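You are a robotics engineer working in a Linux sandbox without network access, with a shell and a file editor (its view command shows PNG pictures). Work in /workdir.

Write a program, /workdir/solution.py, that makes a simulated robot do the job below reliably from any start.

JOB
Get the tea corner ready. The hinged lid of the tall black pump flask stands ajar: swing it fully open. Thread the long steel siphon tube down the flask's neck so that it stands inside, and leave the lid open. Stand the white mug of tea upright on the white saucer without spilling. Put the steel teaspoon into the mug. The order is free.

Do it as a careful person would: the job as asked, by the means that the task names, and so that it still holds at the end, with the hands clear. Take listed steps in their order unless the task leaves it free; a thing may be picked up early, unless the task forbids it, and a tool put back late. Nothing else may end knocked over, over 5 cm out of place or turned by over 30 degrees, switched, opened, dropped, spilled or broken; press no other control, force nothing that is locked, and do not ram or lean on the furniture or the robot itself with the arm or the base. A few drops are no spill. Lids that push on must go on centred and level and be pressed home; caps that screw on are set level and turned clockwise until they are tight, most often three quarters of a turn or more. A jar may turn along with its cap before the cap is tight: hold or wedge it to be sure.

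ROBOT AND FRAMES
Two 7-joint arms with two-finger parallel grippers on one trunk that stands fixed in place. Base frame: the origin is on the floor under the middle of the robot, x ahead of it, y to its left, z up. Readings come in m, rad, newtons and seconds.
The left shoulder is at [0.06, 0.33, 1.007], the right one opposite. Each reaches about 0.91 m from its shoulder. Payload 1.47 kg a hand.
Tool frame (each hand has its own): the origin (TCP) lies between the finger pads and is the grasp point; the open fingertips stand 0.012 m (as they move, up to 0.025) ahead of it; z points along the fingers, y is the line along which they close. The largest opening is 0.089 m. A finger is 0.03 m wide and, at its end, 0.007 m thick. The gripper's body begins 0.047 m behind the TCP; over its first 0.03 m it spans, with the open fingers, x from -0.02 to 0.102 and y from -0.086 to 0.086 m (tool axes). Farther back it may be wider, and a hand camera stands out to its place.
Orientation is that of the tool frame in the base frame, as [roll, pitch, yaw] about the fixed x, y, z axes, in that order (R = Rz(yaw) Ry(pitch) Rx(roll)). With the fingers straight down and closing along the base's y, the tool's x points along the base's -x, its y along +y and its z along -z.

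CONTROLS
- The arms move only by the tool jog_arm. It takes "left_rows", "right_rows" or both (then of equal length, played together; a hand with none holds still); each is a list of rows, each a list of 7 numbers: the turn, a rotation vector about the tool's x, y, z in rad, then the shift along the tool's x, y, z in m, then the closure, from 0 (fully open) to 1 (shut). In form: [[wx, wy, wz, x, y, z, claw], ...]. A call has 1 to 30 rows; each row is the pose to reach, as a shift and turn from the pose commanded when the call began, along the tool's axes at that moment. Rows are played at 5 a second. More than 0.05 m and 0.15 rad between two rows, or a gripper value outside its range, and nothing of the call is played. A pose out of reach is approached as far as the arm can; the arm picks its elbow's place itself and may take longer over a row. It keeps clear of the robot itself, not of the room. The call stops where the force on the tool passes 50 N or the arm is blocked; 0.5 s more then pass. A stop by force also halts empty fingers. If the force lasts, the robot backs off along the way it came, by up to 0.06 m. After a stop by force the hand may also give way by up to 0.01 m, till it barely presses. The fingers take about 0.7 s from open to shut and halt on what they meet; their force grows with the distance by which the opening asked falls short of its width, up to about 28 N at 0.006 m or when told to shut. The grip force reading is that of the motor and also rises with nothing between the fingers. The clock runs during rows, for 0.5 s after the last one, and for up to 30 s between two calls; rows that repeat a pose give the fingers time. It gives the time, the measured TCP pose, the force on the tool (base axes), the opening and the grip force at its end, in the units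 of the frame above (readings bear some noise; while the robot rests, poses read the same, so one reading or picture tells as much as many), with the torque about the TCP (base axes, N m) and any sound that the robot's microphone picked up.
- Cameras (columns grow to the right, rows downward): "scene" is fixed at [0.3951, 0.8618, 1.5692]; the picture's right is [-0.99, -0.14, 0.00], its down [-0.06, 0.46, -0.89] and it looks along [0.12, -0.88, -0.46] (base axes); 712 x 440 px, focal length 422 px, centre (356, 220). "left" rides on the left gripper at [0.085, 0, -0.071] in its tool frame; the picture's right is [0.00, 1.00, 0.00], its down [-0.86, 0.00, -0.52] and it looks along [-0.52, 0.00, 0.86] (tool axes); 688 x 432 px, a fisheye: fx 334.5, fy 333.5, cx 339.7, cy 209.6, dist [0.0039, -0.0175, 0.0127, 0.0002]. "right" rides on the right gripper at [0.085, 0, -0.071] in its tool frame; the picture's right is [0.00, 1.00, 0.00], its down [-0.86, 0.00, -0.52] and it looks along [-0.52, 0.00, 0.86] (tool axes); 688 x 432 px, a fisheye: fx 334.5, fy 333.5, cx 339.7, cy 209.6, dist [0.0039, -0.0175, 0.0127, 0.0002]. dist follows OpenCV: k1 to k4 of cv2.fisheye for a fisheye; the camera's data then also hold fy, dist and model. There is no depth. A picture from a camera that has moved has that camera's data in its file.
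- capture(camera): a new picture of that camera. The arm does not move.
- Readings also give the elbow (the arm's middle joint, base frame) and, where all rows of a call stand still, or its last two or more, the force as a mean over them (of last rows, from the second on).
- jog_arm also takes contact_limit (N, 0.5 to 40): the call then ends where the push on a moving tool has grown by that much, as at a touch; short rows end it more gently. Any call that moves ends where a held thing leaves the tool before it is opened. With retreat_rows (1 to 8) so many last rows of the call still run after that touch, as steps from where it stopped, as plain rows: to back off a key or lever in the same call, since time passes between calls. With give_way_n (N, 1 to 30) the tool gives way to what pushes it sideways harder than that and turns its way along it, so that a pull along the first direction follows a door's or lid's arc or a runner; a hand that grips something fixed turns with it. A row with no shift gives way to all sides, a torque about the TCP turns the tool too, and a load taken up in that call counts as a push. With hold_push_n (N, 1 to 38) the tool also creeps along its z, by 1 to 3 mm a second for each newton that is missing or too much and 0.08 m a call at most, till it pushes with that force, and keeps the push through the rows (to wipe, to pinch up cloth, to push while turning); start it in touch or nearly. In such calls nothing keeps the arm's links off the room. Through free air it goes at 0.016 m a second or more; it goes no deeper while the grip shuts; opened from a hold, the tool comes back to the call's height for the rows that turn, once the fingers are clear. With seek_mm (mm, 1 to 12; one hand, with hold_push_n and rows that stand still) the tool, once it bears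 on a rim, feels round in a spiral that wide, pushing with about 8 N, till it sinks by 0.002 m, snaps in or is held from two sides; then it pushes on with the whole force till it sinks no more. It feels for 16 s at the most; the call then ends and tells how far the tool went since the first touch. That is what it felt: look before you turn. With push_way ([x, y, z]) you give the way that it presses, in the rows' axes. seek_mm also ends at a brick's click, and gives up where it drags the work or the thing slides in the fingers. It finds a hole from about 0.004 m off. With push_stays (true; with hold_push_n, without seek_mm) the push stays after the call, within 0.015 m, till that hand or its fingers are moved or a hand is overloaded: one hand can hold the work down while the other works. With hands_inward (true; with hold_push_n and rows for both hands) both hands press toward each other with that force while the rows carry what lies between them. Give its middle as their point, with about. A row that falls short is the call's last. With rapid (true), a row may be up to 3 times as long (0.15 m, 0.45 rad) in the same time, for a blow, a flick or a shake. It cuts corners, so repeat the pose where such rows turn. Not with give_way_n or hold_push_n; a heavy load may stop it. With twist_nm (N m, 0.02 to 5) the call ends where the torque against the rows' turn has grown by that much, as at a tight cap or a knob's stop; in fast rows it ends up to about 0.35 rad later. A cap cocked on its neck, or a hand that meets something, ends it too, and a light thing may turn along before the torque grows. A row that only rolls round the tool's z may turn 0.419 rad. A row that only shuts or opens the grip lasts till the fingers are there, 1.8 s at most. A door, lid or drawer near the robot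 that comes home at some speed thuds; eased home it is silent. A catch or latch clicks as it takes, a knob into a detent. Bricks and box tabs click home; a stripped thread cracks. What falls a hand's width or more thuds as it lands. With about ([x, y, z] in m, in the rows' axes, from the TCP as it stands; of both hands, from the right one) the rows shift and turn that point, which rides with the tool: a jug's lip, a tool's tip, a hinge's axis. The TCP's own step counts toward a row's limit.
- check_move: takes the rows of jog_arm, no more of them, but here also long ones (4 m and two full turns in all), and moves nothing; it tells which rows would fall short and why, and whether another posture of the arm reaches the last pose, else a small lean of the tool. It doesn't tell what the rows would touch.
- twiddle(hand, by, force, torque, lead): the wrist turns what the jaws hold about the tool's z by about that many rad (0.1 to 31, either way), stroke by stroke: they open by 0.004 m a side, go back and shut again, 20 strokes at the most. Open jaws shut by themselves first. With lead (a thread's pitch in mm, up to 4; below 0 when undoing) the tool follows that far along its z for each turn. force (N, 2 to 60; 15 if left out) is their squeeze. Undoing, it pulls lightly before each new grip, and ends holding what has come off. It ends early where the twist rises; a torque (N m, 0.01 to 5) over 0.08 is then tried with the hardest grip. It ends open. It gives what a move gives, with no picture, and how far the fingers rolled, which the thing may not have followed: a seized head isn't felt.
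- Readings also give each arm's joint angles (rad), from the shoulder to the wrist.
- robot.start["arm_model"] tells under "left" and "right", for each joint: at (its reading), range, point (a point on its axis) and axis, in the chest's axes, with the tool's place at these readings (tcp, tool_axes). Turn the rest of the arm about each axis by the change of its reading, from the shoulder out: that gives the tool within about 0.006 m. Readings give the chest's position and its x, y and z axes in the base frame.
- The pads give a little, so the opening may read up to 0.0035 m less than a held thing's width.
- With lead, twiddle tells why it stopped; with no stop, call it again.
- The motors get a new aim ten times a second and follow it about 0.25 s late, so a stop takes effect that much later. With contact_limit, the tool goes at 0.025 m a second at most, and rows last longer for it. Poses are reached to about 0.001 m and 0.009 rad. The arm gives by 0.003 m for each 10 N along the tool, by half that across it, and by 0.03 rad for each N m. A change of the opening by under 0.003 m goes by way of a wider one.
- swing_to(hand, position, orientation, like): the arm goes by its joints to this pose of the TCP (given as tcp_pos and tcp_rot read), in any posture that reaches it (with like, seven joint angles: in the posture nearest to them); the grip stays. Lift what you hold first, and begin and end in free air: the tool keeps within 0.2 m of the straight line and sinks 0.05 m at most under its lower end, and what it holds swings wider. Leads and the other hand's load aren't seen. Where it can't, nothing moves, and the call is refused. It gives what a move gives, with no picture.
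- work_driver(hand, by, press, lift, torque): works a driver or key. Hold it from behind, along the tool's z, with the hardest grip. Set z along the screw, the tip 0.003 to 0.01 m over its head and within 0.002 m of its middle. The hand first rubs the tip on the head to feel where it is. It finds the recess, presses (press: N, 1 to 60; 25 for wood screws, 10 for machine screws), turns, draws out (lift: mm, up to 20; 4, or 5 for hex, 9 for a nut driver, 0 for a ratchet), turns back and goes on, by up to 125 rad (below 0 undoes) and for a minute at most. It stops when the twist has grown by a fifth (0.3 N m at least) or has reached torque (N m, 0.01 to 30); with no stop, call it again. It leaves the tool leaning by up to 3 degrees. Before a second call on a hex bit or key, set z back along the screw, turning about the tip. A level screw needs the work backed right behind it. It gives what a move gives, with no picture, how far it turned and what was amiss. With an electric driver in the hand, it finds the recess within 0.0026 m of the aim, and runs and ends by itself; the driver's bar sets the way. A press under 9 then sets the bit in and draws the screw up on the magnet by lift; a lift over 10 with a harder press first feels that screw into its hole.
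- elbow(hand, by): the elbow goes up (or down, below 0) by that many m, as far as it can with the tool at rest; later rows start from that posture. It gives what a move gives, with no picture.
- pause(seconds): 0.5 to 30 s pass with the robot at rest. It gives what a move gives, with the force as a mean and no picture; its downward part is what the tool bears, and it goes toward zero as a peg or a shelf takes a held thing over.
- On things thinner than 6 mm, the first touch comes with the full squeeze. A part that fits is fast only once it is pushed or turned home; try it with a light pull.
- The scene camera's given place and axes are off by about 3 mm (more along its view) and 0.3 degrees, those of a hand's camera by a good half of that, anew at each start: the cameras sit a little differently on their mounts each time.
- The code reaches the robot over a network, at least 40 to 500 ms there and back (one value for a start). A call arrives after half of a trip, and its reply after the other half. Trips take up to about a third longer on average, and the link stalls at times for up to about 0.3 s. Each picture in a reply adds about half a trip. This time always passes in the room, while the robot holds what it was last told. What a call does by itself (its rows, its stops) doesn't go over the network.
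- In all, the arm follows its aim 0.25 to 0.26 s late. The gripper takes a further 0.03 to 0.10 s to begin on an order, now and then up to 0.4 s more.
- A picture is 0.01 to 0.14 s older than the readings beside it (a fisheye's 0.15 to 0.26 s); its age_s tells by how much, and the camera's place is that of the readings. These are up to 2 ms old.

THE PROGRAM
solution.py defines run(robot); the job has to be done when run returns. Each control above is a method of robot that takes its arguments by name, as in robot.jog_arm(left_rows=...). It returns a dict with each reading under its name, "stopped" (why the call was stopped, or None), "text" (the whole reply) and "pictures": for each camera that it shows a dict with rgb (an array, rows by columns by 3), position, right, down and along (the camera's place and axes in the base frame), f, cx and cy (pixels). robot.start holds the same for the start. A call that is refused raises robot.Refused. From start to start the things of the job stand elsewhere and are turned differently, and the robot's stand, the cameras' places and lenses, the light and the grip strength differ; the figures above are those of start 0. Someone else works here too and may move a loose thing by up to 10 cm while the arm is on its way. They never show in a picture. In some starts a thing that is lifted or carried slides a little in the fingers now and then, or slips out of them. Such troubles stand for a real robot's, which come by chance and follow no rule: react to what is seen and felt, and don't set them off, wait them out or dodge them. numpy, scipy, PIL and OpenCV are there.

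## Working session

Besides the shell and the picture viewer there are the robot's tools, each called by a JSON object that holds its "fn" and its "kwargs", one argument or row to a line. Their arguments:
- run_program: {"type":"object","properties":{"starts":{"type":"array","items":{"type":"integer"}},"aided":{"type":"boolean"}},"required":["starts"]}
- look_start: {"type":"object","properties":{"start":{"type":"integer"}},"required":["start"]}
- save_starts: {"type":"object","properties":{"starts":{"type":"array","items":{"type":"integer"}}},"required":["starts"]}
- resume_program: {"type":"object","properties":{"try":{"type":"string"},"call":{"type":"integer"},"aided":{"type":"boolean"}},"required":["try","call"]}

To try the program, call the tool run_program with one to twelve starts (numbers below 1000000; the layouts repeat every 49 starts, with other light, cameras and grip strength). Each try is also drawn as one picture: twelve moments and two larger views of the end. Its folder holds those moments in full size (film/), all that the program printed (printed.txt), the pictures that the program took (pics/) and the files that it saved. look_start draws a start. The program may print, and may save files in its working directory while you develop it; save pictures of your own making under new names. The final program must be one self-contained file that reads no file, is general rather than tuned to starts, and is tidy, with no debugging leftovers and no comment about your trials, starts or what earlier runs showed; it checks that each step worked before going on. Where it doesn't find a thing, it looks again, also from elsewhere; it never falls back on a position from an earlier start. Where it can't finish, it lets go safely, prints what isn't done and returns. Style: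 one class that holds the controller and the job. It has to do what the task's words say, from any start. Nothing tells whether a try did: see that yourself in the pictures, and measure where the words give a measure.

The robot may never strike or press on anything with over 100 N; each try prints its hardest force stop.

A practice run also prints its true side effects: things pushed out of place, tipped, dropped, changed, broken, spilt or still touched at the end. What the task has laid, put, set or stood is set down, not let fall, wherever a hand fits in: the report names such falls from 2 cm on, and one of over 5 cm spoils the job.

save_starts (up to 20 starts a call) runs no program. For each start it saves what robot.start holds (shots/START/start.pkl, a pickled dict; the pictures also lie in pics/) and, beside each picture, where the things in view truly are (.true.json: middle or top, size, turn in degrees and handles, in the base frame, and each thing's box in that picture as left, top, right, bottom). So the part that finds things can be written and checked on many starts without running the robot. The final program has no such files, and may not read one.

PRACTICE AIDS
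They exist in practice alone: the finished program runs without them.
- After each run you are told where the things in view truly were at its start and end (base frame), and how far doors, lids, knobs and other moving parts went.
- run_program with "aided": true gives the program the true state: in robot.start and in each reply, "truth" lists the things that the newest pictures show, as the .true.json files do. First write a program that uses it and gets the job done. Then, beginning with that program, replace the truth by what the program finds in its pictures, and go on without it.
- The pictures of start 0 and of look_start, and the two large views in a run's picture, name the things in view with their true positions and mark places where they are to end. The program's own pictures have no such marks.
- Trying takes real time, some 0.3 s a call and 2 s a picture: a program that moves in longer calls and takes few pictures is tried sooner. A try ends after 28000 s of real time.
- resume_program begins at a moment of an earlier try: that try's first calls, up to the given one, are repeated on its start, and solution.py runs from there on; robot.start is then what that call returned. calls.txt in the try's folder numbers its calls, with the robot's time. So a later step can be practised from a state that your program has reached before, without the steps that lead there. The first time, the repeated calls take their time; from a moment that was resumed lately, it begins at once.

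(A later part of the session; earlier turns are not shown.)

```bash
cd /workdir && cat dev/parts/1_core.py
```

```text
    def __init__(self, robot):
        self.robot = robot
        self.now = robot.start
        self.rng = np.random.default_rng(0)
        self.chest = np.array(self.now["chest position"], float)
        self.chain = {hand: self.read_chain(hand) for hand in HANDS}
        self.aim = {hand: self.tool(hand) for hand in HANDS}
        self.claw = {hand: 0.0 for hand in HANDS}
        self.load = {hand: np.zeros((0, 4)) for hand in HANDS}
        self.solids = {}
        self.siphon_shifted = False
        self.resting = {hand: True for hand in HANDS}
        self.trunk = [self.post(-0.10, 0.0, 0.035, 0.7, 1.55), self.box(-0.14, 0.01, -0.09, 0.09, 1.49, 1.60),
                      self.box(-0.17, 0.17, -0.48, 0.48, 0.0, 0.745)]

    # ---------------------------------------------------------------- geometry

    @staticmethod
    def unit(v):
        v = np.asarray(v, float)
        return v / np.linalg.norm(v, axis=-1, keepdims=True)

    @staticmethod
    def bearing(angle):
        return np.stack([np.cos(angle), np.sin(angle), np.zeros_like(angle, float)], -1)

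    @staticmethod
    def pose(place=(0, 0, 0), axes=np.eye(3)):
        """4 x 4 poses from places and rotation matrices."""
        place = np.asarray(place, float)
        T = np.zeros(np.broadcast_shapes(place.shape[:-1], axes.shape[:-2]) + (4, 4))
        T[..., :3, :3], T[..., :3, 3], T[..., 3, 3] = axes, place, 1
        return T

    @staticmethod
    def spin(axis, angle):
        """Rotation matrices about unit axes."""
        turn = np.asarray(angle, float)[..., None] * axis
        return Rotation.from_rotvec(turn.reshape(-1, 3)).as_matrix().reshape(turn.shape + (3,))

    @classmethod
    def facing(cls, heading, pitch, roll=0.0):
        """Tool axes with the fingers at this heading and pitch below level; at no roll the camera is beneath."""
        return cls.spin(Z, heading) @ cls.spin(Y, np.asarray(pitch) + np.pi / 2) @ cls.spin(Z, roll)

    @staticmethod
    def shifted(T, by):
        T = np.array(T, float)
        T[..., :3, 3] += by
        return T

    @staticmethod
    def carry(T, points):
        """Points of a pose's own frame, in the base frame."""
        return np.asarray(points, float) @ np.swapaxes(T[..., :3, :3], -1, -2) + (
            T[..., None, :3, 3] if T.ndim > 2 else T[:3, 3])

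    @staticmethod
    def apart(A, B):
        """Distance and angle between two poses."""
        cosine = (np.trace(A[:3, :3].T @ B[:3, :3]) - 1) / 2
        return np.linalg.norm(A[:3, 3] - B[:3, 3]), np.arccos(np.clip(cosine, -1, 1))

    @classmethod
    def between(cls, A, B, count):
        """Evenly spaced poses after A, ending at B."""
        turn = Rotation.from_matrix(A[:3, :3].T @ B[:3, :3]).as_rotvec()
        part = np.arange(1, count + 1)[:, None] / count
        poses = np.tile(np.eye(4), (count, 1, 1))
        poses[:, :3, :3] = A[:3, :3] @ Rotation.from_rotvec(part * turn).as_matrix()
        poses[:, :3, 3] = A[:3, 3] + part * (B[:3, 3] - A[:3, 3])
        return poses

    @classmethod
    def trace(cls, poses, step, turn):
        """The way through these poses in short steps, without its first pose."""
        parts = []
        for A, B in zip(poses[:-1], poses[1:]):
            distance, angle = cls.apart(A, B)
            parts.append(cls.between(A, B, int(np.ceil(max(distance / step, angle / turn, 1.0) - 1e-6))))
        return np.concatenate(parts)

    # ---------------------------------------------------------------- solids to keep clear of

    @classmethod
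    def box(cls, x0, x1, y0, y1, z0, z1, frame=np.eye(4)):
        low, high = np.array([x0, y0, z0]), np.array([x1, y1, z1])
        return frame @ cls.pose((low + high) / 2), (high - low) / 2, None

    @classmethod
    def post(cls, x, y, radius, z0, z1, frame=np.eye(4), bore=None):
        middle = 0.0 if bore is None else (radius + bore) / 2
        return frame @ cls.pose((x, y, (z0 + z1) / 2)), np.array([radius - middle, (z1 - z0) / 2]), middle

    @staticmethod
    def gap(solids, centres, radii):
        """Each ball's distance to the nearest solid."""
        least = np.full(centres.shape[:-1], 9.0)
        for frame, half, middle in solids:
            x, y, z = np.moveaxis((centres - frame[:3, 3]) @ frame[:3, :3], -1, 0)
            sides = (x, y, z) if middle is None else (np.sqrt(x * x + y * y) - middle, z)
            parts = [np.abs(side) - size for side, size in zip(sides, half)]
            outside = np.sqrt(sum(np.maximum(part, 0) ** 2 for part in parts))
            least = np.minimum(least, outside + np.minimum(np.maximum.reduce(parts), 0))
        return least - radii

    def scenery(self, skip=()):
        return [solid for name, solids in self.solids.items() if name not in skip for solid in solids]

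    def furnish(self, corner):
        self.corner = np.array([corner[0], corner[1], 0.0])
        frame = self.pose(self.corner)
        for name, boxes in ROOM_BOXES.items():
            self.solids[name] = [self.box(*sizes, frame) for sizes in boxes]
        for name, posts in ROOM_POSTS.items():
            self.solids[name] = [self.post(*sizes, frame) for sizes in posts]

    # ---------------------------------------------------------------- the arms' model

    def read_chain(self, hand):
        """The arm's joint axes, tool pose and balls with all joints at zero."""
        model = self.now["arm_model"][hand]
        chain = {"points": np.array(model["point"]) + self.chest, "axes": self.unit(model["axis"]),
                 "range": np.array(model["range"])}
        links = self.links(chain, -np.array([model["at"]]))[0]
        chain["tool"] = links[6] @ self.pose(np.array(model["tcp"]) + self.chest,
                                             Rotation.from_matrix(np.array(model["tool_axes"]).T).as_matrix())
        chain["points"] = np.array([self.carry(link, point) for link, point in zip(links, chain["points"])])
        chain["axes"] = np.array([link[:3, :3] @ axis for link, axis in zip(links, chain["axes"])])
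        chain["balls"] = chain["points"][0] + ARM_BALLS[:, 1:4] * (1, 1 if hand == "right" else -1, 1)
        return chain

    @staticmethod
    def links(chain, q):
        """How far each link has moved from the chain's own posture, for rows of joint angles."""
        moved, links = np.eye(4), []
        for k, (axis, point) in enumerate(zip(chain["axes"], chain["points"])):
            cross = np.cross(np.eye(3), axis)
            angle = q[:, k, None, None]
            step = np.zeros((len(q), 4, 4))
            step[:, :3, :3] = np.eye(3) + np.sin(angle) * cross + (1 - np.cos(angle)) * (cross @ cross)
            step[:, :3, 3] = point - step[:, :3, :3] @ point
            step[:, 3, 3] = 1
            moved = moved @ step
            links.append(moved)
        return np.stack(links, 1)

    def tool_at(self, hand, q):
        return self.links(self.chain[hand], np.atleast_2d(q))[:, 6] @ self.chain[hand]["tool"]

    def solve(self, hand, q, goals, rounds):
        """Joint angles for the goals by least joint motion, as the arm itself finds them, and which are met."""
        chain = self.chain[hand]
        for k in range(rounds + 1):
            links = self.links(chain, q)
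            tool = links[:, 6] @ chain["tool"]
            turn = Rotation.from_matrix(goals[:, :3, :3] @ np.swapaxes(tool[:, :3, :3], 1, 2)).as_rotvec()
            error = np.concatenate([goals[:, :3, 3] - tool[:, :3, 3], turn], 1)
            met = np.linalg.norm(error, axis=1) < 5e-4
            if k == rounds or met.all():
                return q, met
            axes = np.einsum("nkij,kj->nki", links[..., :3, :3], chain["axes"])
            points = np.einsum("nkij,kj->nki", links[..., :3, :3], chain["points"]) + links[..., :3, 3]
            Jt = np.concatenate([np.cross(axes, tool[:, None, :3, 3] - points), axes], 2)
            step = (Jt @ np.linalg.solve(np.swapaxes(Jt, 1, 2) @ Jt + 2e-4 * np.eye(6), error[..., None]))[..., 0]
            step *= np.minimum(1, 0.5 / (np.abs(step).max(1, keepdims=True) + 1e-9))
            q = np.clip(q + step, chain["range"][:, 0], chain["range"][:, 1])

    def follow(self, hand, q, ways):
        """The postures that arms starting at q pass through along their ways, and which ways can be followed."""
        postures, good = [], np.ones(len(q), bool)
        for k in range(ways.shape[1]):
            after, met = self.solve(hand, q, ways[:, k], 5)
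            good &= met & (np.abs(after - q).max(1) < 0.6)
            q = after
            postures.append(q)
        return np.stack(postures, 1), good

    def slack(self, hand, q):
        """How far the joints are from their ends, and the elbow from being stretched."""
        limits = self.chain[hand]["range"]
        return np.minimum(np.minimum(q - limits[:, 0], limits[:, 1] - q).min(-1), q[..., 3] - 0.50)

    def in_reach(self, poses):
        """A rough test of whether either wrist can get to these tool poses."""
        wrists = poses[..., :3, 3] - 0.246 * poses[..., :3, 2]
        return np.min([np.linalg.norm(wrists - chain["points"][1], axis=-1) for chain in self.chain.values()], 0) < 0.71

    @staticmethod
    def fingertip(opening):
        """How far the fingertips stand ahead of the TCP at this opening."""
        return np.sqrt(0.055 ** 2 - (opening / 2 - 0.009) ** 2) - 0.0295

    def finger_balls(self, opening):
        tip, half, part = self.fingertip(opening), opening / 2, max(opening, 0.0) / WIDEST
        balls = [(x, half + 0.0035, tip - back, 0.0045) for x, back in
                 ((-0.011, 0.004), (0, 0.004), (0.011, 0.004), (-0.011, 0.014), (0.011, 0.014))]
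        balls += [(x, half + 0.007, tip - back, 0.009) for x in (-0.007, 0.007) for back in (0.022, 0.036)]
        knuckle = np.array([0, 0.043 + 0.034 * part ** 0.75, -0.040 - 0.028 * part ** 1.6, 0.012])
        balls += [knuckle, (knuckle + (0, half + 0.007, tip - 0.046, 0.014)) / 2]
        return np.concatenate([np.array(balls) * (1, side, 1, 1) for side in (-1, 1)])

    def hand_balls(self, hand, opening=None):
        opening = self.opening(hand) if opening is None else opening
        return np.concatenate([HAND_BALLS, self.finger_balls(opening), self.load[hand]])

    def hand_gap(self, poses, balls, solids):
        return self.gap(solids, self.carry(poses, balls[:, :3]), balls[:, 3]).min(-1)

    def arm_balls(self, hand, q):
        chain = self.chain[hand]
        links = self.links(chain, q)
        moved = links[:, ARM_BALLS[:, 0].astype(int)]
        centres = np.einsum("nkij,kj->nki", moved[..., :3, :3], chain["balls"]) + moved[..., :3, 3]
        return centres, links[:, 6] @ chain["tool"]

    def arm_gap(self, hand, q, balls, solids, alone=False):
        """The arm's least distance to the solids, and that of arm and hand to the robot itself."""
        arm, tool = self.arm_balls(hand, q)
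        grip = self.carry(tool, balls[:, :3])
        centres, radii = np.concatenate([arm, grip], 1), np.r_[ARM_BALLS[:, 4], balls[:, 3]]
        other = self.other(hand)
        far, far_tool = self.arm_balls(other, self.joints(other)[None])
        far_grip = self.hand_balls(other)
        far = np.concatenate([far[0], self.carry(far_tool[0], far_grip[:, :3])])
        squares = (centres ** 2).sum(-1)[..., None] + (far ** 2).sum(-1) - 2 * centres @ far.T
        to_other = (np.sqrt(np.maximum(squares, 0)) - np.r_[ARM_BALLS[:, 4], far_grip[:, 3]]).min(-1) - radii
        column = [self.post(*self.chain[side]["points"][0, :2], 0.065, 0.7, 1.06) for side in HANDS]
        near = ARM_BALLS[:, 0] < 4
        to_own = np.linalg.norm(grip[:, :, None] - arm[:, None, near], axis=-1) - ARM_BALLS[near, 4]
        lens = np.linalg.norm(grip[:, 0, None] - arm[:, ~near], axis=-1) - ARM_BALLS[~near, 4] - HAND_BALLS[0, 3]
        body = np.minimum.reduce([
            to_other.min(1) + alone, self.gap(self.trunk, centres, radii).min(1) - 0.01,
            self.gap(column, centres[:, 5:], radii[5:]).min(1), (to_own.min(-1) - balls[:, 3]).min(1),
            lens.min(1) + 0.01])
        return np.minimum(self.gap(solids, arm, ARM_BALLS[:, 4]).min(1), body - 0.015)

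    # ---------------------------------------------------------------- planning

    def rate(self, hand, along, balls, alone=False):
        """The worth of runs of postures, from the room and the joint travel that they leave; -inf if unsafe."""
        count, length = along.shape[:2]
        room = self.arm_gap(hand, along.reshape(-1, 7), balls, self.scenery(), alone).reshape(count, length).min(1)
        slack = self.slack(hand, along).min(1)
        worth = np.minimum(room, 0.035) / 0.035 + np.minimum(slack, 0.35) / 0.35
        return np.where((room > 0.003) & (slack > 0.04), worth, -np.inf)

    def postures(self, hand, ways, balls, alone=False):
        """First postures from which the arm can follow these tool ways: the ways' indices, postures and worths."""
        limits, seeds = self.chain[hand]["range"], int(np.clip(900 // max(len(ways), 1), 8, 80))
        q = self.rng.uniform(limits[:, 0] * 0.8, limits[:, 1] * 0.8, (len(ways), seeds, 7))
        q[:, :seeds // 2] = self.joints(hand) + self.rng.normal(0, 0.5, (len(ways), seeds // 2, 7))
        q[:, 0] = self.joints(hand)
        index = np.repeat(np.arange(len(ways)), seeds)
        q, met = self.solve(hand, q.reshape(-1, 7), ways[index, 0], 25)
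        met &= self.slack(hand, q) > 0.04
        met[met] = np.isfinite(self.rate(hand, q[met, None], balls, alone))
        along, good = self.follow(hand, q[met], ways[index[met]])
        index, along = index[met][good], along[good]
        worth = self.rate(hand, along, balls, alone)
        good = np.isfinite(worth)
        return index[good], along[good, 0], worth[good]

    def guides(self, hand, goals, spread, skip):
        """Tool ways to the goal postures, each by way of a random posture, and which run through free air."""
        start, balls = self.joints(hand), self.hand_balls(hand)
        bend = self.rng.normal(0, 1, (len(goals), 1, 7)) * spread * self.rng.random((len(goals), 1, 1))
        part = np.linspace(0, 1, 41)[None, :, None]
        q = start + part * (goals[:, None] - start) + bend * np.sin(np.pi * part) ** 0.7 * (part < 1)
        poses = self.tool_at(hand, q.reshape(-1, 7)).reshape(len(goals), -1, 4, 4)
        gaps = self.hand_gap(poses, balls, self.scenery(skip))
        places = poses[..., :3, 3]
        need = np.minimum.reduce([np.full(gaps.shape, 0.025)] + [
            gaps[:, [end]] - 0.003 + 0.2 * np.linalg.norm(places - places[:, [end]], axis=-1) for end in (0, -1)])
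        return poses, (gaps >= need).all(1), np.linalg.norm(np.diff(q, axis=1), axis=-1).sum(1)

    def plan(self, hand, ways, merit=0.0, balls=None, skip=()):
        """Picks one of the tool ways and a free route to its start: (worth, way's index, route), or None."""
        balls = self.hand_balls(hand) if balls is None else balls
        merit = np.broadcast_to(merit, len(ways))
        index, goals, worth = self.postures(hand, ways, balls)
        worth = worth + merit[index] - 0.1 * np.linalg.norm(goals - self.joints(hand), axis=1)
        order, best = np.argsort(-worth), None
        for spread, pool in ((0.0, 60), (0.4, 30), (0.8, 60), (1.2, 200)) if len(order) else ():
            picked = self.rng.choice(order[:pool], 150) if spread else order[:pool]
            routes, free, length = self.guides(hand, goals[picked], spread, skip)
            picked, routes, length = picked[free][:60], routes[free][:60, 1:], length[free][:60]
            along, good = self.follow(hand, np.tile(self.joints(hand), (len(picked), 1)),
                                      np.concatenate([routes, ways[index[picked], 1:]], 1))
            if good.any():
                picked, routes, length, along = picked[good], routes[good], length[good], along[good]
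                value = (self.rate(hand, along[:, routes.shape[1] - 1:], balls) + merit[index[picked]] - 0.1 * length
                         + 0.4 * (self.rate(hand, along[:, 5:routes.shape[1]:2], self.hand_balls(hand)) - 2))
                k = int(np.argmax(value))
                if np.isfinite(value[k]) and (best is None or value[k] > best[0]):
                    best = value[k], index[picked[k]], routes[k]
            if best is not None and best[0] > worth.max() - 0.3 - 0.5 * spread:
                break
        return best

    def can_follow(self, hand, poses):
        """Whether the arm can move straight through these poses from where it is."""
        way = self.trace([self.aim[hand], *poses], 0.02, 0.1)
        along, good = self.follow(hand, self.joints(hand)[None], way[None])
        return good[0] and self.arm_gap(hand, along[0], self.hand_balls(hand), self.scenery()).min() > -0.004

    # ---------------------------------------------------------------- readings and moves

    @staticmethod
    def other(hand):
        return "left" if hand == "right" else "right"

    def tool(self, hand):
        return self.pose(self.now[hand + "_tcp_pos"], Rotation.from_euler("xyz", self.now[hand + "_tcp_rot"]).as_matrix())

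    def joints(self, hand):
        return np.array(self.now[hand + "_joint angles"], float)

    def opening(self, hand):
        return float(self.now[hand + "_opening"])

    def settle(self, hand, reply, aim):
        """Takes a move's readings; tells whether the hand got where it was sent."""
        self.now = reply
        self.resting[hand] = False
        distance, angle = self.apart(aim, self.tool(hand))
        close = not reply["stopped"] and distance < 0.004 and angle < 0.03
        self.aim[hand] = aim if close else self.tool(hand)
        return not reply["stopped"] and distance < 0.012 and angle < 0.08

    def jog(self, hand, poses, step=0.03, turn=0.12, **options):
        """Moves the tool straight from pose to pose; tells whether it arrived without a stop."""
        way = self.trace([self.aim[hand], *poses], step, turn)
        for part in np.array_split(way, int(np.ceil(len(way) / 30))):
            own = np.linalg.inv(self.aim[hand]) @ part
            rows = np.c_[Rotation.from_matrix(own[:, :3, :3]).as_rotvec(), own[:, :3, 3],
                         np.full(len(own), self.claw[hand])]
            if not self.settle(hand, self.robot.jog_arm(**{hand + "_rows": rows.tolist()}, **options), part[-1]):
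                return False
        return True

    def set_fingers(self, hand, opening):
        claw = float(np.clip(1 - opening / WIDEST, 0, 1))
        if claw != self.claw[hand]:
            self.claw[hand] = claw
            self.jog(hand, [self.aim[hand]] * 2)

    def move(self, hand, poses, step=0.03, turn=0.12):
        if not self.jog(hand, poses, step, turn):
            raise Trouble(f"the {hand} hand did not get where it was sent ({self.now['stopped'] or 'out of reach'})")

    def travel(self, hand, route, step=0.04, turn=0.13):
        """Follows a planned route, leaving out poses that lie too close together."""
        kept = [self.aim[hand]]
        for pose, after in zip(route[:-1], route[1:]):
            distance, angle = self.apart(kept[-1], after)
            if distance > step or angle > turn:
                kept.append(pose)
        self.move(hand, kept[1:] + [route[-1]], step, turn)


    def prospects(self, hand, ways, balls):
        """Each way's worth for this hand if the other arm makes room; -inf where it cannot follow."""
        best = np.full(len(ways), -np.inf)
        if len(ways):
            index, _, worth = self.postures(hand, ways, balls, alone=True)
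            np.maximum.at(best, index, worth)
        return best

    def approach(self, ways, merit, opening, purpose, hands=HANDS):
        """Brings the better placed hand to the start of one of the ways; gives the hand and the way's index."""
        merit = np.broadcast_to(merit, len(ways))
        if len(hands) > 1 and len(ways):
            worth = {hand: np.max(self.prospects(hand, ways, self.hand_balls(hand, opening)) + merit)
                     - 0.3 * self.resting[hand] for hand in hands}
            hands = sorted((hand for hand in hands if np.isfinite(worth[hand])), key=lambda hand: -worth[hand])
        for hand in hands if len(ways) else ():
            self.rest(self.other(hand))
            if opening is not None:
                self.set_fingers(hand, opening)
            found = self.plan(hand, ways, merit) or self.plan(hand, ways, merit)
            if found:
                self.travel(hand, found[2])
                return hand, found[1]
        raise NoWay(f"no safe way found {purpose}")

    def rest(self, hand):
        """Parks a hand in front of its shoulder, off the counter."""
        if self.resting[hand]:
            return
        side = 1 if hand == "left" else -1
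        poses = np.array([self.pose((ahead, 0.33 * side, 1.23), self.facing(heading, np.pi / 2))
                          for ahead in (0.27, 0.31) for heading in np.arange(8) * np.pi / 4])
        poses = poses[self.hand_gap(poses, self.hand_balls(hand), self.scenery()) > 0.02]
        found = self.plan(hand, poses[:, None]) or self.plan(hand, poses[:, None])
        if found:
            self.travel(hand, found[2])
            self.resting[hand] = True
```

```bash
cd /workdir && cat dev/parts/2_sight.py && cat dev/parts/3_job.py
```

```text
    # ---------------------------------------------------------------- pictures

    @staticmethod
    def project(view, points):
        """Pixels of points in the base frame; those behind the camera fall outside the picture."""
        x, y, z = np.moveaxis((np.asarray(points, float) - view.position) @ view.axes.T, -1, 0)
        if view.dist is None:
            scale = 1 / np.maximum(z, 1e-3)
        else:
            off = np.sqrt(x * x + y * y) + 1e-9
            angle = np.minimum(np.arctan2(off, z), 1.5)
            scale = angle * np.polyval(np.r_[view.dist[::-1], 1], angle ** 2) / off
        return np.stack([view.cx + view.f * scale * x, view.cy + view.fy * scale * y], -1)

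    @staticmethod
    def sample(image, pixels):
        """The image's values at these pixels, zero outside it."""
        flat = pixels.reshape(-1, 2)
        rows = np.zeros((len(flat) // 1024 + 1, 1024, 2), np.float32)
        rows.reshape(-1, 2)[:len(flat)] = np.clip(flat, -9, 9999)
        values = cv2.remap(image, rows, None, cv2.INTER_LINEAR).reshape((-1,) + image.shape[2:])
        return values[:len(flat)].reshape(pixels.shape[:-1] + image.shape[2:])

    @staticmethod
    def blur(image, sigma):
        return cv2.GaussianBlur(image, (0, 0), sigma)

    @classmethod
    def slopes(cls, shade, sigma):
        shade = cls.blur(shade, sigma)
        return cv2.Sobel(shade, -1, 1, 0, scale=0.125), cv2.Sobel(shade, -1, 0, 1, scale=0.125)

    def cover(self, view, centres, radii):
        """The pixels that these balls cover."""
        mask = np.zeros(view.shade.shape, np.uint8)
        turn = np.arange(16)[:, None] * np.pi / 8
        for centre, radius in zip(centres, radii):
            ray = centre - view.position
            distance = np.linalg.norm(ray)
            if ray @ view.axes[2] > 0.3 * distance and distance > 1.2 * radius:
                side = self.unit(np.cross(ray, view.axes[0]))
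                rim = np.cos(turn) * side + np.sin(turn) * np.cross(ray / distance, side)
                outline = self.project(view, centre + rim * radius * distance / np.sqrt(distance ** 2 - radius ** 2))
                cv2.fillConvexPoly(mask, np.round(outline).astype(np.int32), 1)
        return mask > 0

    def read_picture(self, picture):
        """A picture with its camera, its measures of edge and speckle, and the pixels that the robot leaves free."""
        rgb = picture["rgb"].astype(np.float32)
        view = SimpleNamespace(
            rgb=rgb, shade=np.log(rgb.mean(2) + 10), position=np.array(picture["position"]),
            axes=np.array([picture["right"], picture["down"], picture["along"]]), f=picture["f"],
            fy=picture.get("fy", picture["f"]), cx=picture["cx"], cy=picture["cy"],
            dist=np.array(picture["dist"]) if picture.get("model") == "fisheye" else None)
        gx, gy = self.slopes(view.shade, 0.8)
        view.slope = np.dstack([gx, gy])
        xx, yy, xy = (self.blur(part, 2.5) for part in (gx * gx, gy * gy, gx * gy))
        weakest = np.maximum((xx + yy) / 2 - np.hypot((xx - yy) / 2, xy), 0)
        view.speckle = weakest / (weakest + 0.012 ** 2)
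        rows, columns = np.indices(view.shade.shape)
        hidden = (view.dist is not None) & (np.hypot(columns - view.cx, rows - view.cy) > 1.0 * view.f)
        for hand in HANDS:
            balls = np.concatenate([HAND_BALLS, self.finger_balls(self.opening(hand)), self.load[hand]])
            hidden = hidden | self.cover(view, self.arm_balls(hand, self.joints(hand)[None])[0][0], ARM_BALLS[:, 4])
            hidden |= self.cover(view, self.carry(self.tool(hand), balls[:, :3]), balls[:, 3] + 0.002)
        view.free = cv2.erode(np.uint8(~hidden), np.ones((5, 5), np.uint8), borderValue=0).astype(np.float32)
        return view

    def capture(self, camera):
        return self.read_picture(self.robot.capture(camera=camera)["pictures"][camera])

    @classmethod
    def grid(cls, xs, ys, z=0.0):
        return np.stack(np.broadcast_arrays(xs[None, :], ys[:, None], z), -1)

    # ---------------------------------------------------------------- finding the kitchen

    def find_room(self, views):
        """Places the kitchen where its granite shows speckle and the wall, sink and cupboards next to it do not."""
        points, signs = [], []
        for start, end, inward, outward in GRANITE_BORDERS:
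            for point in np.linspace(start, end, 14):
                for way, sign in ((inward, 1), (outward, -1)):
                    points += [point + np.multiply(way, depth) for depth in (0.004, 0.010, 0.018, 0.028, 0.045)]
                    signs += [sign] * 5
        points, signs = np.array(points), np.array(signs)
        best = np.array([0.35, -0.60, 0.0])
        for reach, step in ((0.45, 0.0125), (0.02, 0.002)):
            span = np.arange(-reach, reach + step / 2, step)
            corners = best + self.grid(span[np.abs(span) < 0.25], span).reshape(-1, 3)
            score = 0
            for view in views:
                sharp = np.clip(0.5 / np.linalg.norm(best + points - view.position, axis=1), 0, 1)
                pixels = self.project(view, corners[:, None] + points)
                score = score + self.sample((view.speckle - 0.5) * view.free, pixels) @ (signs * sharp)
            best = corners[np.argmax(score)]
        self.furnish(best)

    # ---------------------------------------------------------------- where the things are

    def hinge(self, angle):
        return self.flask @ self.pose(HINGE, self.spin(-Y, angle))

    def lid_solids(self, frame=np.eye(4)):
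        return [self.post(*sizes, frame) for sizes in LID_POSTS] + [self.box(*sizes, frame) for sizes in LID_BOXES]

    def note_flask(self, x, y, front, lid):
        self.flask, self.lid = self.pose((x, y, 0), self.spin(Z, front)), lid
        self.solids["flask"] = ([self.post(*sizes, self.flask) for sizes in FLASK_POSTS]
                                + [self.box(*sizes, self.flask) for sizes in FLASK_BOXES]
                                + [self.post(0, 0, 0.068, 1.14, 1.176, self.flask, bore=0.059)])
        self.solids["lid"] = self.lid_solids(self.hinge(lid))

    def note_siphon(self, frame):
        self.siphon = frame
        self.solids["siphon"] = [self.post(0, 0, 0.024, -0.025, 0.027, frame),
                                 self.post(0, 0, 0.005, -SIPHON_LENGTH, 0, frame)]

    def note_mug(self, x, y, handle, foot):
        self.mug = self.pose((x, y, foot), self.spin(Z, handle))
        self.solids["mug"] = [self.post(0, 0, MUG_RADIUS, 0, MUG_HEIGHT, self.mug),
                              self.box(0.03, 0.079, -0.009, 0.009, 0.015, 0.085, self.mug)]

    def note_saucer(self, x, y):
        self.saucer = np.array([x, y, COUNTER + SAUCER_FLOOR])
        self.solids["saucer"] = [self.post(x, y, SAUCER_RADIUS, COUNTER, COUNTER + SAUCER_HEIGHT)]

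    def note_spoon(self, x, y, bowl):
        self.spoon = self.pose((x, y, COUNTER), self.spin(Z, bowl))
        self.solids["spoon"] = [self.box(-0.07, 0.07, -0.014, 0.014, 0, 0.014, self.spoon)]

    # ---------------------------------------------------------------- taking and letting go

    def follow_shift(self, planned, seen, way, name):
        """The way moved along with a thing that is seen close to where the way was planned for."""
        distance, angle = self.apart(planned, seen)
        if distance > 0.015 or angle > 0.2:
            raise Trouble(f"the {name} is no longer where it was")
        return seen @ np.linalg.inv(planned) @ way

    def take(self, hand, way, widths, name):
        """Goes along the way and shuts the fingers; backs out again unless they hold something of these widths."""
        opening = self.opening(hand)
        self.move(hand, way[:-1], step=0.015)
        if self.jog(hand, way[-1:], step=0.005, contact_limit=5):
            self.set_fingers(hand, 0.0)
            if widths[0] < self.opening(hand) < widths[1]:
                return
            self.set_fingers(hand, opening)
        self.move(hand, way[-2::-1], step=0.015)
        raise Trouble(f"the fingers missed the {name}")

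    def hold(self, hand, name, frame, balls):
        """Notes that a thing now rides in the hand; gives the tool's pose in the thing's frame."""
        grip = np.linalg.inv(frame) @ self.aim[hand]
        self.load[hand] = np.c_[self.carry(np.linalg.inv(grip), balls[:, :3]), balls[:, 3]]
        self.solids.pop(name, None)
        return grip

    def let_go(self, hand, opening, way):
        self.set_fingers(hand, opening)
        self.load[hand] = np.zeros((0, 4))
        self.move(hand, way, step=0.012)

    def backing(self, poses, *distances):
        """Ways that lie these distances behind the tool poses."""
        return np.stack([poses @ self.pose(-distance * Z) for distance in distances], -3)

    def bare_balls(self, opening):
        return np.concatenate([HAND_BALLS, self.finger_balls(opening)])

    # ---------------------------------------------------------------- the lid

    def lid_pushes(self, angles, count=5000):
        """Ways in which the shut fingers slip under the lid's beak and carry it over, and their merits."""
        rand = self.rng.uniform
        hinges, fingers, lid = self.hinge(angles), self.finger_balls(0.0), self.lid_solids()
        pad = fingers[:, 3] < 0.01
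        axes = self.facing(rand(-np.pi, np.pi, count), rand(-0.5, 0.7, count), rand(-np.pi, np.pi, count))
        axes = self.spin(-self.flask[:3, 1], rand(0, 1, (count, 1)) * (angles - angles.mean())) @ axes[:, None]
        axes = np.swapaxes(hinges[:, :3, :3], 1, 2) @ axes
        axes = axes[axes[..., 2, 2].min(1) > -0.45]
        slant = np.maximum(-axes[..., 2, 2], 0)
        own = self.pose((0.172, 0, -0.04) - (0.014 + 0.02 * slant[..., None]) * axes[..., 2], axes)
        for _ in range(5):
            own[..., 2, 3] += np.minimum(self.hand_gap(own, fingers[pad], lid[-2:]), 0.04)
        clear = self.hand_gap(own, np.concatenate([HAND_BALLS, fingers[~pad]]), lid).min(1) > 0.005
        own, slant = own[clear], slant[clear].max(1)
        before, after = self.backing(self.shifted(own[:, 0], -0.02 * Z), 0.045, 0.0), self.shifted(own[:, -1:], -0.035 * Z)
        turning = np.linalg.norm(own[:, 0, :3, :3] - own[:, -1, :3, :3], axis=(1, 2))
        return np.concatenate([hinges[0] @ before, hinges @ own, hinges[-1] @ after], 1), 0.2 * turning - 3 * slant ** 2

    def lid_pinches(self, angles):
        """Ways in which the fingers take the lid's beak by its sides, from behind, and turn with it."""
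        pitch, roll = (part.ravel() for part in np.meshgrid(np.radians(np.arange(40, 95, 5)), (0, np.pi)))
        axes = self.facing(0.0, pitch, roll)
        own = self.pose((0.160, 0, 0.012) - 0.011 * axes[..., 2], axes)
        own = own[self.hand_gap(own, HAND_BALLS, self.lid_solids()) > 0.005]
        hinges = self.hinge(angles)
        ways = [hinges[0] @ self.backing(own, 0.07, 0.035), hinges @ own[:, None], hinges[-1] @ self.backing(own, 0.06)]
        return np.concatenate(ways, 1), np.zeros(len(own))

    def reach_lid(self):
        """Brings a hand to the lid; gives the hand, its way and its opening."""
        self.solids["swing"] = self.lid_solids(self.hinge(LID_OPEN))
        try:
            for strokes, opening, end in [(self.lid_pushes, 0.0, 0.015), (self.lid_pinches, 0.075, 0.0)]:
                ways, merit = strokes(np.linspace(self.lid, LID_OPEN + end, 7))
                room = self.hand_gap(ways, self.bare_balls(opening), self.scenery(["lid", "swing"])).min(1)
                good = np.flatnonzero((room > 0.01) & self.in_reach(ways).all(1))[:400]
                try:
                    hand, k = self.approach(ways[good], (merit + np.minimum(room, 0.035) / 0.035)[good], opening, "to the lid")
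                    return hand, ways[good[k]], opening
                except NoWay:
                    if opening:
                        raise
        finally:
            del self.solids["swing"]

    def swing_lid(self):
        planned = self.flask
        hand, way, opening = self.reach_lid()
        self.check_flask(hand)
        way = self.follow_shift(planned, self.flask, way, "flask")
        if opening:
            self.take(hand, way[:3], (0.02, 0.062), "lid")
        else:
            self.move(hand, way[:2], step=0.015)
        swung = self.jog(hand, way[2:-1], step=0.005, turn=0.05, contact_limit=20 if opening else 8)
        self.let_go(hand, opening, [self.aim[hand] @ np.linalg.inv(way[-2]) @ way[-1]])
        self.solids["lid"] = self.lid_solids(self.hinge(LID_OPEN)) + ([] if swung else self.solids["lid"])

    def open_lid(self):
        self.find_flask()
        if self.lid < LID_OPEN - LID_SLACK:
            self.swing_lid()
            self.find_flask()
        if self.lid < LID_OPEN - LID_SLACK:
            raise Trouble(f"the lid stands at {np.degrees(self.lid):.0f} degrees")

    # ---------------------------------------------------------------- the siphon

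    def siphon_grips(self):
        """Tool poses in the siphon's frame: across its flange, at several slants, the camera on either side."""
        slant, roll = np.meshgrid(np.radians([12, 20, 28, 36, 44]), [0, np.pi])
        axes = self.facing(0.0, slant.ravel(), roll.ravel())
        return self.pose(0.003 * Z - 0.013 * axes[..., 2], axes)

    def siphon_picks(self, frame, grips):
        """Clear ways down to these grips on the lying siphon: the ways, their grips and their merits."""
        grip, twist = (part.ravel() for part in np.meshgrid(np.arange(len(grips)), (-0.15, 0.0, 0.15)))
        ways = self.backing(frame @ self.pose(axes=self.spin(Z, twist)) @ grips[grip], 0.08, 0.03, 0.0)
        balls = self.bare_balls(SIPHON_OPENING)
        room = self.hand_gap(ways, balls, self.scenery(["counter", "siphon", "spoon"])).min(1)
        free = (room > 0.008) & (self.hand_gap(ways[:, -1], balls, self.solids["counter"]) > 0.001)
        return ways[free], grip[free], (np.minimum(room, 0.03) / 0.03 - 2 * np.abs(twist))[free]

    def threaded(self, rise, lean, heading, lift=0.0):
        """Poses of the siphon this far short of its seat, with the tube through the middle of the neck."""
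        tilt = np.linalg.norm(lean, axis=-1) + 1e-9
        axes = self.spin(np.cross(Z, lean) / tilt[..., None], tilt)
        place = self.carry(self.flask, (0, 0, NECK - 0.008)) + axes[..., 2] * (SIPHON_SEAT + 0.008 + rise)[..., None]
        return self.pose(place + np.asarray(lift)[..., None] * Z, axes @ self.spin(Z, heading))

    @staticmethod
    def most_lean(rise):
        """How far the siphon can lean this far short of its seat before its tip or its plug touches."""
        return np.interp(rise, [0.008, 0.016, 0.045, 0.08, 0.11], [0.0, 0.25, 0.30, 0.40, 0.55])

    def threading_room(self, frames, tools):
        """The least spare room that hand and tube have at the flask, beyond what each part of the scene needs."""
        balls = self.bare_balls(SIPHON_WIDTH + 0.004)
        return np.minimum.reduce([
            self.hand_gap(tools, balls, self.scenery(["flask", "lid", "siphon"])) - 0.010,
            self.hand_gap(tools, balls, self.solids["lid"]) - 0.002,
            self.hand_gap(tools, balls, self.solids["flask"]) + 0.001,
            self.hand_gap(frames, SIPHON_BALLS[3:], self.solids["lid"] + self.solids["flask"][1:]) + 0.002])

    def threadings(self, grips, rise, count=6000):
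        """Tool ways that thread the siphon to this far short of its seat and back away: ways, grips and merits."""
        rand = self.rng.uniform

        def leans(n):
            return self.bearing(rand(-np.pi, np.pi, n)) * np.minimum(1, rand(0, 1.3, (n, 1)))

        grip, heading, lean = self.rng.integers(len(grips), size=count), rand(-np.pi, np.pi, count), leans(count)
        last = self.threaded(np.full(count, rise), lean * self.most_lean(rise), heading)
        fit = np.flatnonzero((self.threading_room(last, last @ grips[grip]) > 0) & self.in_reach(last @ grips[grip]))
        fit = self.rng.choice(fit, count // 4) if len(fit) else np.arange(1)
        grip, heading, lean = grip[fit], heading[fit, None], lean[fit, None]
        rises = np.array([0.1865, 0.1865, 0.145] + [r for r in RISES[::-1] if r >= rise] + [rise])
        lift = np.r_[0.058, 0.02, np.zeros(len(rises) - 2)]
        part = np.interp(rises, [rise + 0.03, 0.18], [0, 1])
        lean = (lean + part[:, None] * (leans(len(fit))[:, None] - lean)) * (self.most_lean(rises) + 5 * lift)[:, None]
        frames = self.threaded(rises + 0 * heading, lean, heading + part * rand(-0.5, 0.5, heading.shape), lift)
        ways = frames @ grips[grip, None]
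        ways[:, -1] = ways[:, -1] @ self.pose(-0.045 * Z)
        room = self.threading_room(frames, ways)
        merit = (np.minimum(room[:, :-4].min(1), 0.015) / 0.015 + np.minimum(room[:, -4:].min(1), 0.006) / 0.012
                 - np.linalg.norm(lean[:, [1, -1]], axis=-1) @ (0.7, 1.0))
        best = np.array([k for k in np.argsort(-merit) if room[k].min() > 0][:250], int)
        return ways[best], grip[best], merit[best]

    def siphon_prospects(self):
        """For each hand, what each grip is worth at the flask: the farther it lowers the siphon, the more."""
        grips, balls = self.siphon_grips(), self.bare_balls(SIPHON_WIDTH)
        best, enough = {hand: np.full(len(grips), -np.inf) for hand in HANDS}, 2
        for rise in RISES:
            ways, grip, merit = self.threadings(grips, rise)
            for hand in HANDS:
                np.maximum.at(best[hand], grip, self.prospects(hand, ways, balls) + merit - 100 * rise)
            enough -= max(worth.max() for worth in best.values()) > 1.2 - 100 * rise
            if not enough:
                break
        return best

    def pick_siphon(self):
        """Takes the siphon by its head and lifts it; gives the hand and the tool's pose in the siphon's frame."""
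        worth, balls = self.siphon_prospects(), self.bare_balls(SIPHON_OPENING)
        ways, grip, merit = self.siphon_picks(self.siphon, self.siphon_grips())
        merits = {hand: worth[hand][grip] + merit for hand in HANDS}
        totals = {hand: np.max(merits[hand] + self.prospects(hand, ways, balls), initial=-np.inf) for hand in HANDS}
        hand = max(HANDS, key=totals.get)
        if totals[hand] < max(best.max() for best in worth.values()) + 0.5 and not self.siphon_shifted:
            self.shift_siphon()
            return self.pick_siphon()
        planned, good = self.siphon, np.isfinite(merits[hand])
        way = ways[good][self.approach(ways[good], merits[hand][good], SIPHON_OPENING, "to the siphon", [hand])[1]]
        self.check_siphon(hand)
        way = self.follow_shift(planned, self.siphon, way, "siphon")
        self.take(hand, way, (0.038, 0.052), "siphon")
        grip = self.hold(hand, "siphon", self.siphon, SIPHON_BALLS)
        self.move(hand, [self.shifted(way[-1], 0.02 * Z), self.shifted(way[0], 0.01 * Z)], step=0.012)
        return hand, grip

    def shift_siphon(self):
        """Takes the siphon by its tube and lays it where a hand can get at its head."""
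        self.siphon_shifted, rand, count = True, self.rng.uniform, 400
        middle = self.carry(self.siphon, -0.05 * Z)
        tube = self.unit(self.siphon[:3, 2] * (1, 1, 0))
        heading = np.arctan2(tube[1], tube[0])
        turns = rand(-1, 1, count) * rand(0, np.pi, count)
        places = np.c_[self.corner[:2] + rand((0.05, 0.15), (0.25, 0.6), (count, 2)), np.full(count, middle[2])]
        moves = self.pose(places, self.spin(Z, turns)) @ self.pose(-middle)
        frames = moves @ self.siphon
        inside = self.carry(frames, SIPHON_BALLS[:, :3])[..., 0].min(1) > self.corner[0] + 0.05
        free = self.hand_gap(frames, SIPHON_BALLS, self.scenery(["counter", "siphon"])) > 0.02
        value = np.array([np.sum(self.siphon_picks(frame, self.siphon_grips())[2]) if ok else -np.inf
                          for frame, ok in zip(frames, inside & free)])
        to_wall = -frames[:, 1, 2]
        value = value / 15 + to_wall - 3 * np.linalg.norm(places - middle, axis=1) - 0.2 * np.abs(turns)
        best = np.argsort(-value)[:12]
        grasps = np.array([self.pose(middle - 0.015 * axes[:, 2], axes) for pitch in (1.15, np.pi / 2, 2.0)
                           for axes in self.facing(heading, pitch, np.array([0, np.pi]))])
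        grasps, moved = np.tile(grasps, (len(best), 1, 1)), np.repeat(moves[best], len(grasps), 0)
        ways = np.stack([self.shifted(pose, up * Z) for pose, up in
                         [(grasps, 0.09), (grasps, 0.03), (grasps, 0), (grasps, 0.025)]]
                        + [self.shifted(moved @ grasps, up * Z) for up in (0.025, -0.001, 0.08)], 1)
        room = self.hand_gap(ways, self.bare_balls(0.03), self.scenery(["counter", "siphon", "spoon"])).min(1)
        merit = np.repeat(value[best], len(ways) // len(best)) + np.minimum(room, 0.03) / 0.03
        good, planned = np.isfinite(merit) & (room > 0.006), self.siphon
        hand, k = self.approach(ways[good], merit[good], 0.03, "to shift the siphon")
        self.check_siphon(hand)
        way = ways[good][k]
        way[:4] = self.follow_shift(planned, self.siphon, way[:4], "siphon")
        self.take(hand, way[:3], (0.003, 0.012), "siphon's tube")
        self.move(hand, way[3:5], step=0.012, turn=0.06)
        self.jog(hand, way[5:6], step=0.004, contact_limit=3)
        self.let_go(hand, 0.03, way[6:])
        self.note_siphon(moved[good][k] @ planned)
        self.find_siphon()

    def reach_neck(self, hand, grip):
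        """Brings the siphon's tip over the neck; gives the tool's way down and how far short of the seat it ends."""
        balls = self.bare_balls(SIPHON_WIDTH)
        for rise in RISES:
            ways, _, merit = self.threadings(grip[None], rise)
            found = self.plan(hand, ways, merit, balls) if len(ways) else None
            if found:
                self.travel(hand, found[2], step=0.025, turn=0.1)
                return ways[found[1]], rise
        raise NoWay("no safe way found into the flask's neck")

    def thread_siphon(self):
        self.find_siphon()
        hand, grip = self.pick_siphon()
        planned = self.flask
        way, rise = self.reach_neck(hand, grip)
        print("rise", rise)
        self.check_flask(hand)
        way = self.follow_shift(planned, self.flask, way, "flask")
        arrived = self.jog(hand, way[:-1], step=0.005, turn=0.04, contact_limit=3)
        print("arrived", arrived, self.apart(self.aim[hand], way[-2]))
        self.let_go(hand, SIPHON_WIDTH + 0.008, [self.aim[hand] @ np.linalg.inv(way[-2]) @ way[-1]])

    # ---------------------------------------------------------------- the mug

    def mug_carries(self, mug, grips, height):
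        """Tool ways that carry the upright mug straight to above the saucer, for several turns of it."""
        turns = np.array([0, 0.4, -0.4, 0.8, -0.8, 1.3, -1.3, 2.0, -2.0])
        heading = np.arctan2(mug[1, 0], mug[0, 0])
        start, part = np.r_[mug[:2, 3], COUNTER + height], np.linspace(0, 1, 6)
        places = start + part[:, None] * (np.r_[self.saucer[:2], start[2]] - start)
        frames = self.pose(places, self.spin(Z, heading + turns[:, None] * part))
        frames = np.concatenate([frames, self.pose(self.saucer, frames[:, -1:, :3, :3])], 1)
        free = self.hand_gap(frames, MUG_BALLS, self.scenery(["counter", "mug", "saucer"])).min(1) > 0.003
        ways = frames[free, None] @ grips[:, None]
        ways = np.concatenate([ways, self.backing(ways[:, :, -1], 0.07)], 2)
        return ways, np.broadcast_to(-0.3 * np.abs(turns[free, None]), ways.shape[:2])

    def pick_mug(self):
        """Takes the mug from above, across its body; gives the hand and the tool's pose in the mug's frame."""
        heading, pitch, roll = (part.ravel() for part in np.meshgrid(
            np.arange(24) * np.pi / 12, np.radians([88, 72, 56]), (0, np.pi)))
        axes = self.facing(heading, pitch, roll)
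        grips = self.pose((MUG_HEIGHT - 0.036 + 0.05 * np.cos(pitch) ** 2)[:, None] * Z, axes)
        reaches, balls = self.backing(self.mug @ grips, 0.09, 0.045, 0.0), self.bare_balls(WIDEST)
        free = (self.hand_gap(reaches, balls, self.solids["mug"]).min(1) > 0.003) & (np.abs(np.sin(heading)) < 0.8)
        carries, merit = self.mug_carries(self.mug, grips[free], MUG_CARRY)
        merit = (merit + pitch[free] - 0.7 * np.abs(np.sin(heading[free]))).ravel()
        ways = np.concatenate([np.broadcast_to(reaches[free], carries.shape[:2] + (3, 4, 4)), carries], 2)
        ways = ways.reshape(-1, *ways.shape[2:])
        room = self.hand_gap(ways, balls, self.scenery(["mug"])).min(1)
        merit, planned = merit + np.minimum(room, 0.03) / 0.03, self.mug
        good = np.array([k for k in np.argsort(-merit) if room[k] > 0.008][:300], int)
        hand, k = self.approach(ways[good], merit[good], WIDEST, "to the mug")
        self.check_mug(hand)
        self.take(hand, self.follow_shift(planned, self.mug, ways[good[k], :3], "mug"), (0.066, 0.083), "mug")
        return hand, self.hold(hand, "mug", self.mug, MUG_BALLS)

    def carry_mug(self, hand, grip):
        """Carries the mug low and level to above the saucer; gives the poses that set it down and back away."""
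        for height in (MUG_CARRY, 0.06, 0.11):
            ways, merit = self.mug_carries(self.aim[hand] @ np.linalg.inv(grip), grip[None], height)
            ways, merit, balls = ways[:, 0], merit[:, 0], self.bare_balls(WIDEST)
            along, good = self.follow(hand, np.tile(self.joints(hand), (len(ways), 1)), ways)
            good &= self.hand_gap(ways, balls, self.scenery()).min(1) > 0.005
            worth = np.where(good, self.rate(hand, along, balls) + merit, -np.inf)
            if np.isfinite(worth).any():
                way = ways[np.argmax(worth)]
                self.move(hand, way[:-2], step=0.008, turn=0.05)
                return way[-2:]
        raise NoWay("no safe way found to the saucer")

    def place_mug(self):
        self.find_saucer()
        self.find_mug()
        hand, grip = self.pick_mug()
        down, away = self.carry_mug(hand, grip)
        self.move(hand, [self.shifted(down, 0.006 * Z)], step=0.006)
        self.jog(hand, [self.shifted(down, -0.005 * Z)], step=0.002, contact_limit=3)
        mug = self.aim[hand] @ np.linalg.inv(grip)
        self.let_go(hand, WIDEST, [self.aim[hand] @ np.linalg.inv(down) @ away])
        self.note_mug(*mug[:2, 3], np.arctan2(mug[1, 0], mug[0, 0]), self.saucer[2])

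    # ---------------------------------------------------------------- the spoon

    def spoon_grips(self):
        """Tool poses in the spoon's frame: across its handle, at several slants, the camera on either side."""
        slant, roll = (part.ravel() for part in np.meshgrid(np.radians([0, 12, 24]), (0, np.pi)))
        axes = self.facing(0.0, np.pi / 2 - slant, roll)
        tips = np.c_[np.full(len(slant), -0.047), 0 * slant, 0.0015 + 0.015 * np.sin(slant)]
        return self.pose(tips - self.fingertip(0.01) * axes[..., 2], axes)

    def spoon_dips(self, grips):
        """Tool ways that stand the spoon in the mug, leaning toward its rim, and back away: ways and their grips."""
        grip, heading, twist = (part.ravel() for part in np.meshgrid(
            np.arange(len(grips)), np.arange(16) * np.pi / 8, (-0.9, 0.0, 0.9)))
        out, up, lean = np.array([(0.004, MUG_HEIGHT + 0.045, 0.3), (0.002, MUG_HEIGHT, 0.3), (0.006, 0.045, 0.36),
                                  (0.012, 0.009, 0.42)]).T
        tips = self.mug[:3, 3] + self.bearing(heading)[:, None] * out[:, None] + Z * up[:, None]
        axes = self.spin(Z, heading)[:, None] @ self.spin(Y, np.pi / 2 - lean) @ self.spin(X, twist)[:, None]
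        ways = self.pose(tips, axes) @ self.pose((-SPOON_LENGTH / 2, 0, -0.008)) @ grips[grip, None]
        ways = np.concatenate([ways, self.shifted(self.backing(ways[:, -1], 0.05), 0.015 * Z)], 1)
        free = self.hand_gap(ways, self.bare_balls(0.025), self.scenery(["spoon"])).min(1) > 0.002
        return ways[free], grip[free], -0.4 * np.abs(twist[free])

    def pick_spoon(self):
        """Takes the spoon by its handle and lifts it; gives the hand and the tool's pose in the spoon's frame."""
        grips, balls = self.spoon_grips(), self.bare_balls(SPOON_OPENING)
        dips, dip_grip, dip_merit = self.spoon_dips(grips)
        ways = np.stack([self.shifted(self.spoon @ grips, up * Z) for up in (0.075, 0.025, 0.0)], 1)
        room = self.hand_gap(ways, balls, self.scenery(["counter", "spoon"])).min(1)
        merits = {}
        for hand in HANDS:
            merits[hand] = np.full(len(grips), -np.inf)
            np.maximum.at(merits[hand], dip_grip, self.prospects(hand, dips, balls) + dip_merit)
            merits[hand] += np.where(room > 0.003, np.minimum(room, 0.02) / 0.02, -np.inf)
        hand = max(HANDS, key=lambda hand: np.max(merits[hand] + self.prospects(hand, ways, balls)))
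        planned, good = self.spoon, np.isfinite(merits[hand])
        way = ways[good][self.approach(ways[good], merits[hand][good], SPOON_OPENING, "to the spoon", [hand])[1]]
        self.check_spoon(hand)
        way = self.follow_shift(planned, self.spoon, way, "spoon")
        self.take(hand, way, (0.0012, 0.02), "spoon")
        grip = self.hold(hand, "spoon", self.spoon, SPOON_BALLS)
        self.move(hand, way[1::-1], step=0.012)
        return hand, grip

    def place_spoon(self):
        self.find_mug()
        self.find_spoon()
        hand, grip = self.pick_spoon()
        ways, _, merit = self.spoon_dips(grip[None])
        way = ways[self.approach(ways, merit, None, "to the mug", [hand])[1]]
        self.jog(hand, way[:-1], step=0.005, contact_limit=2.5)
        self.let_go(hand, 0.025, [self.aim[hand] @ np.linalg.inv(way[-2]) @ way[-1]])
```

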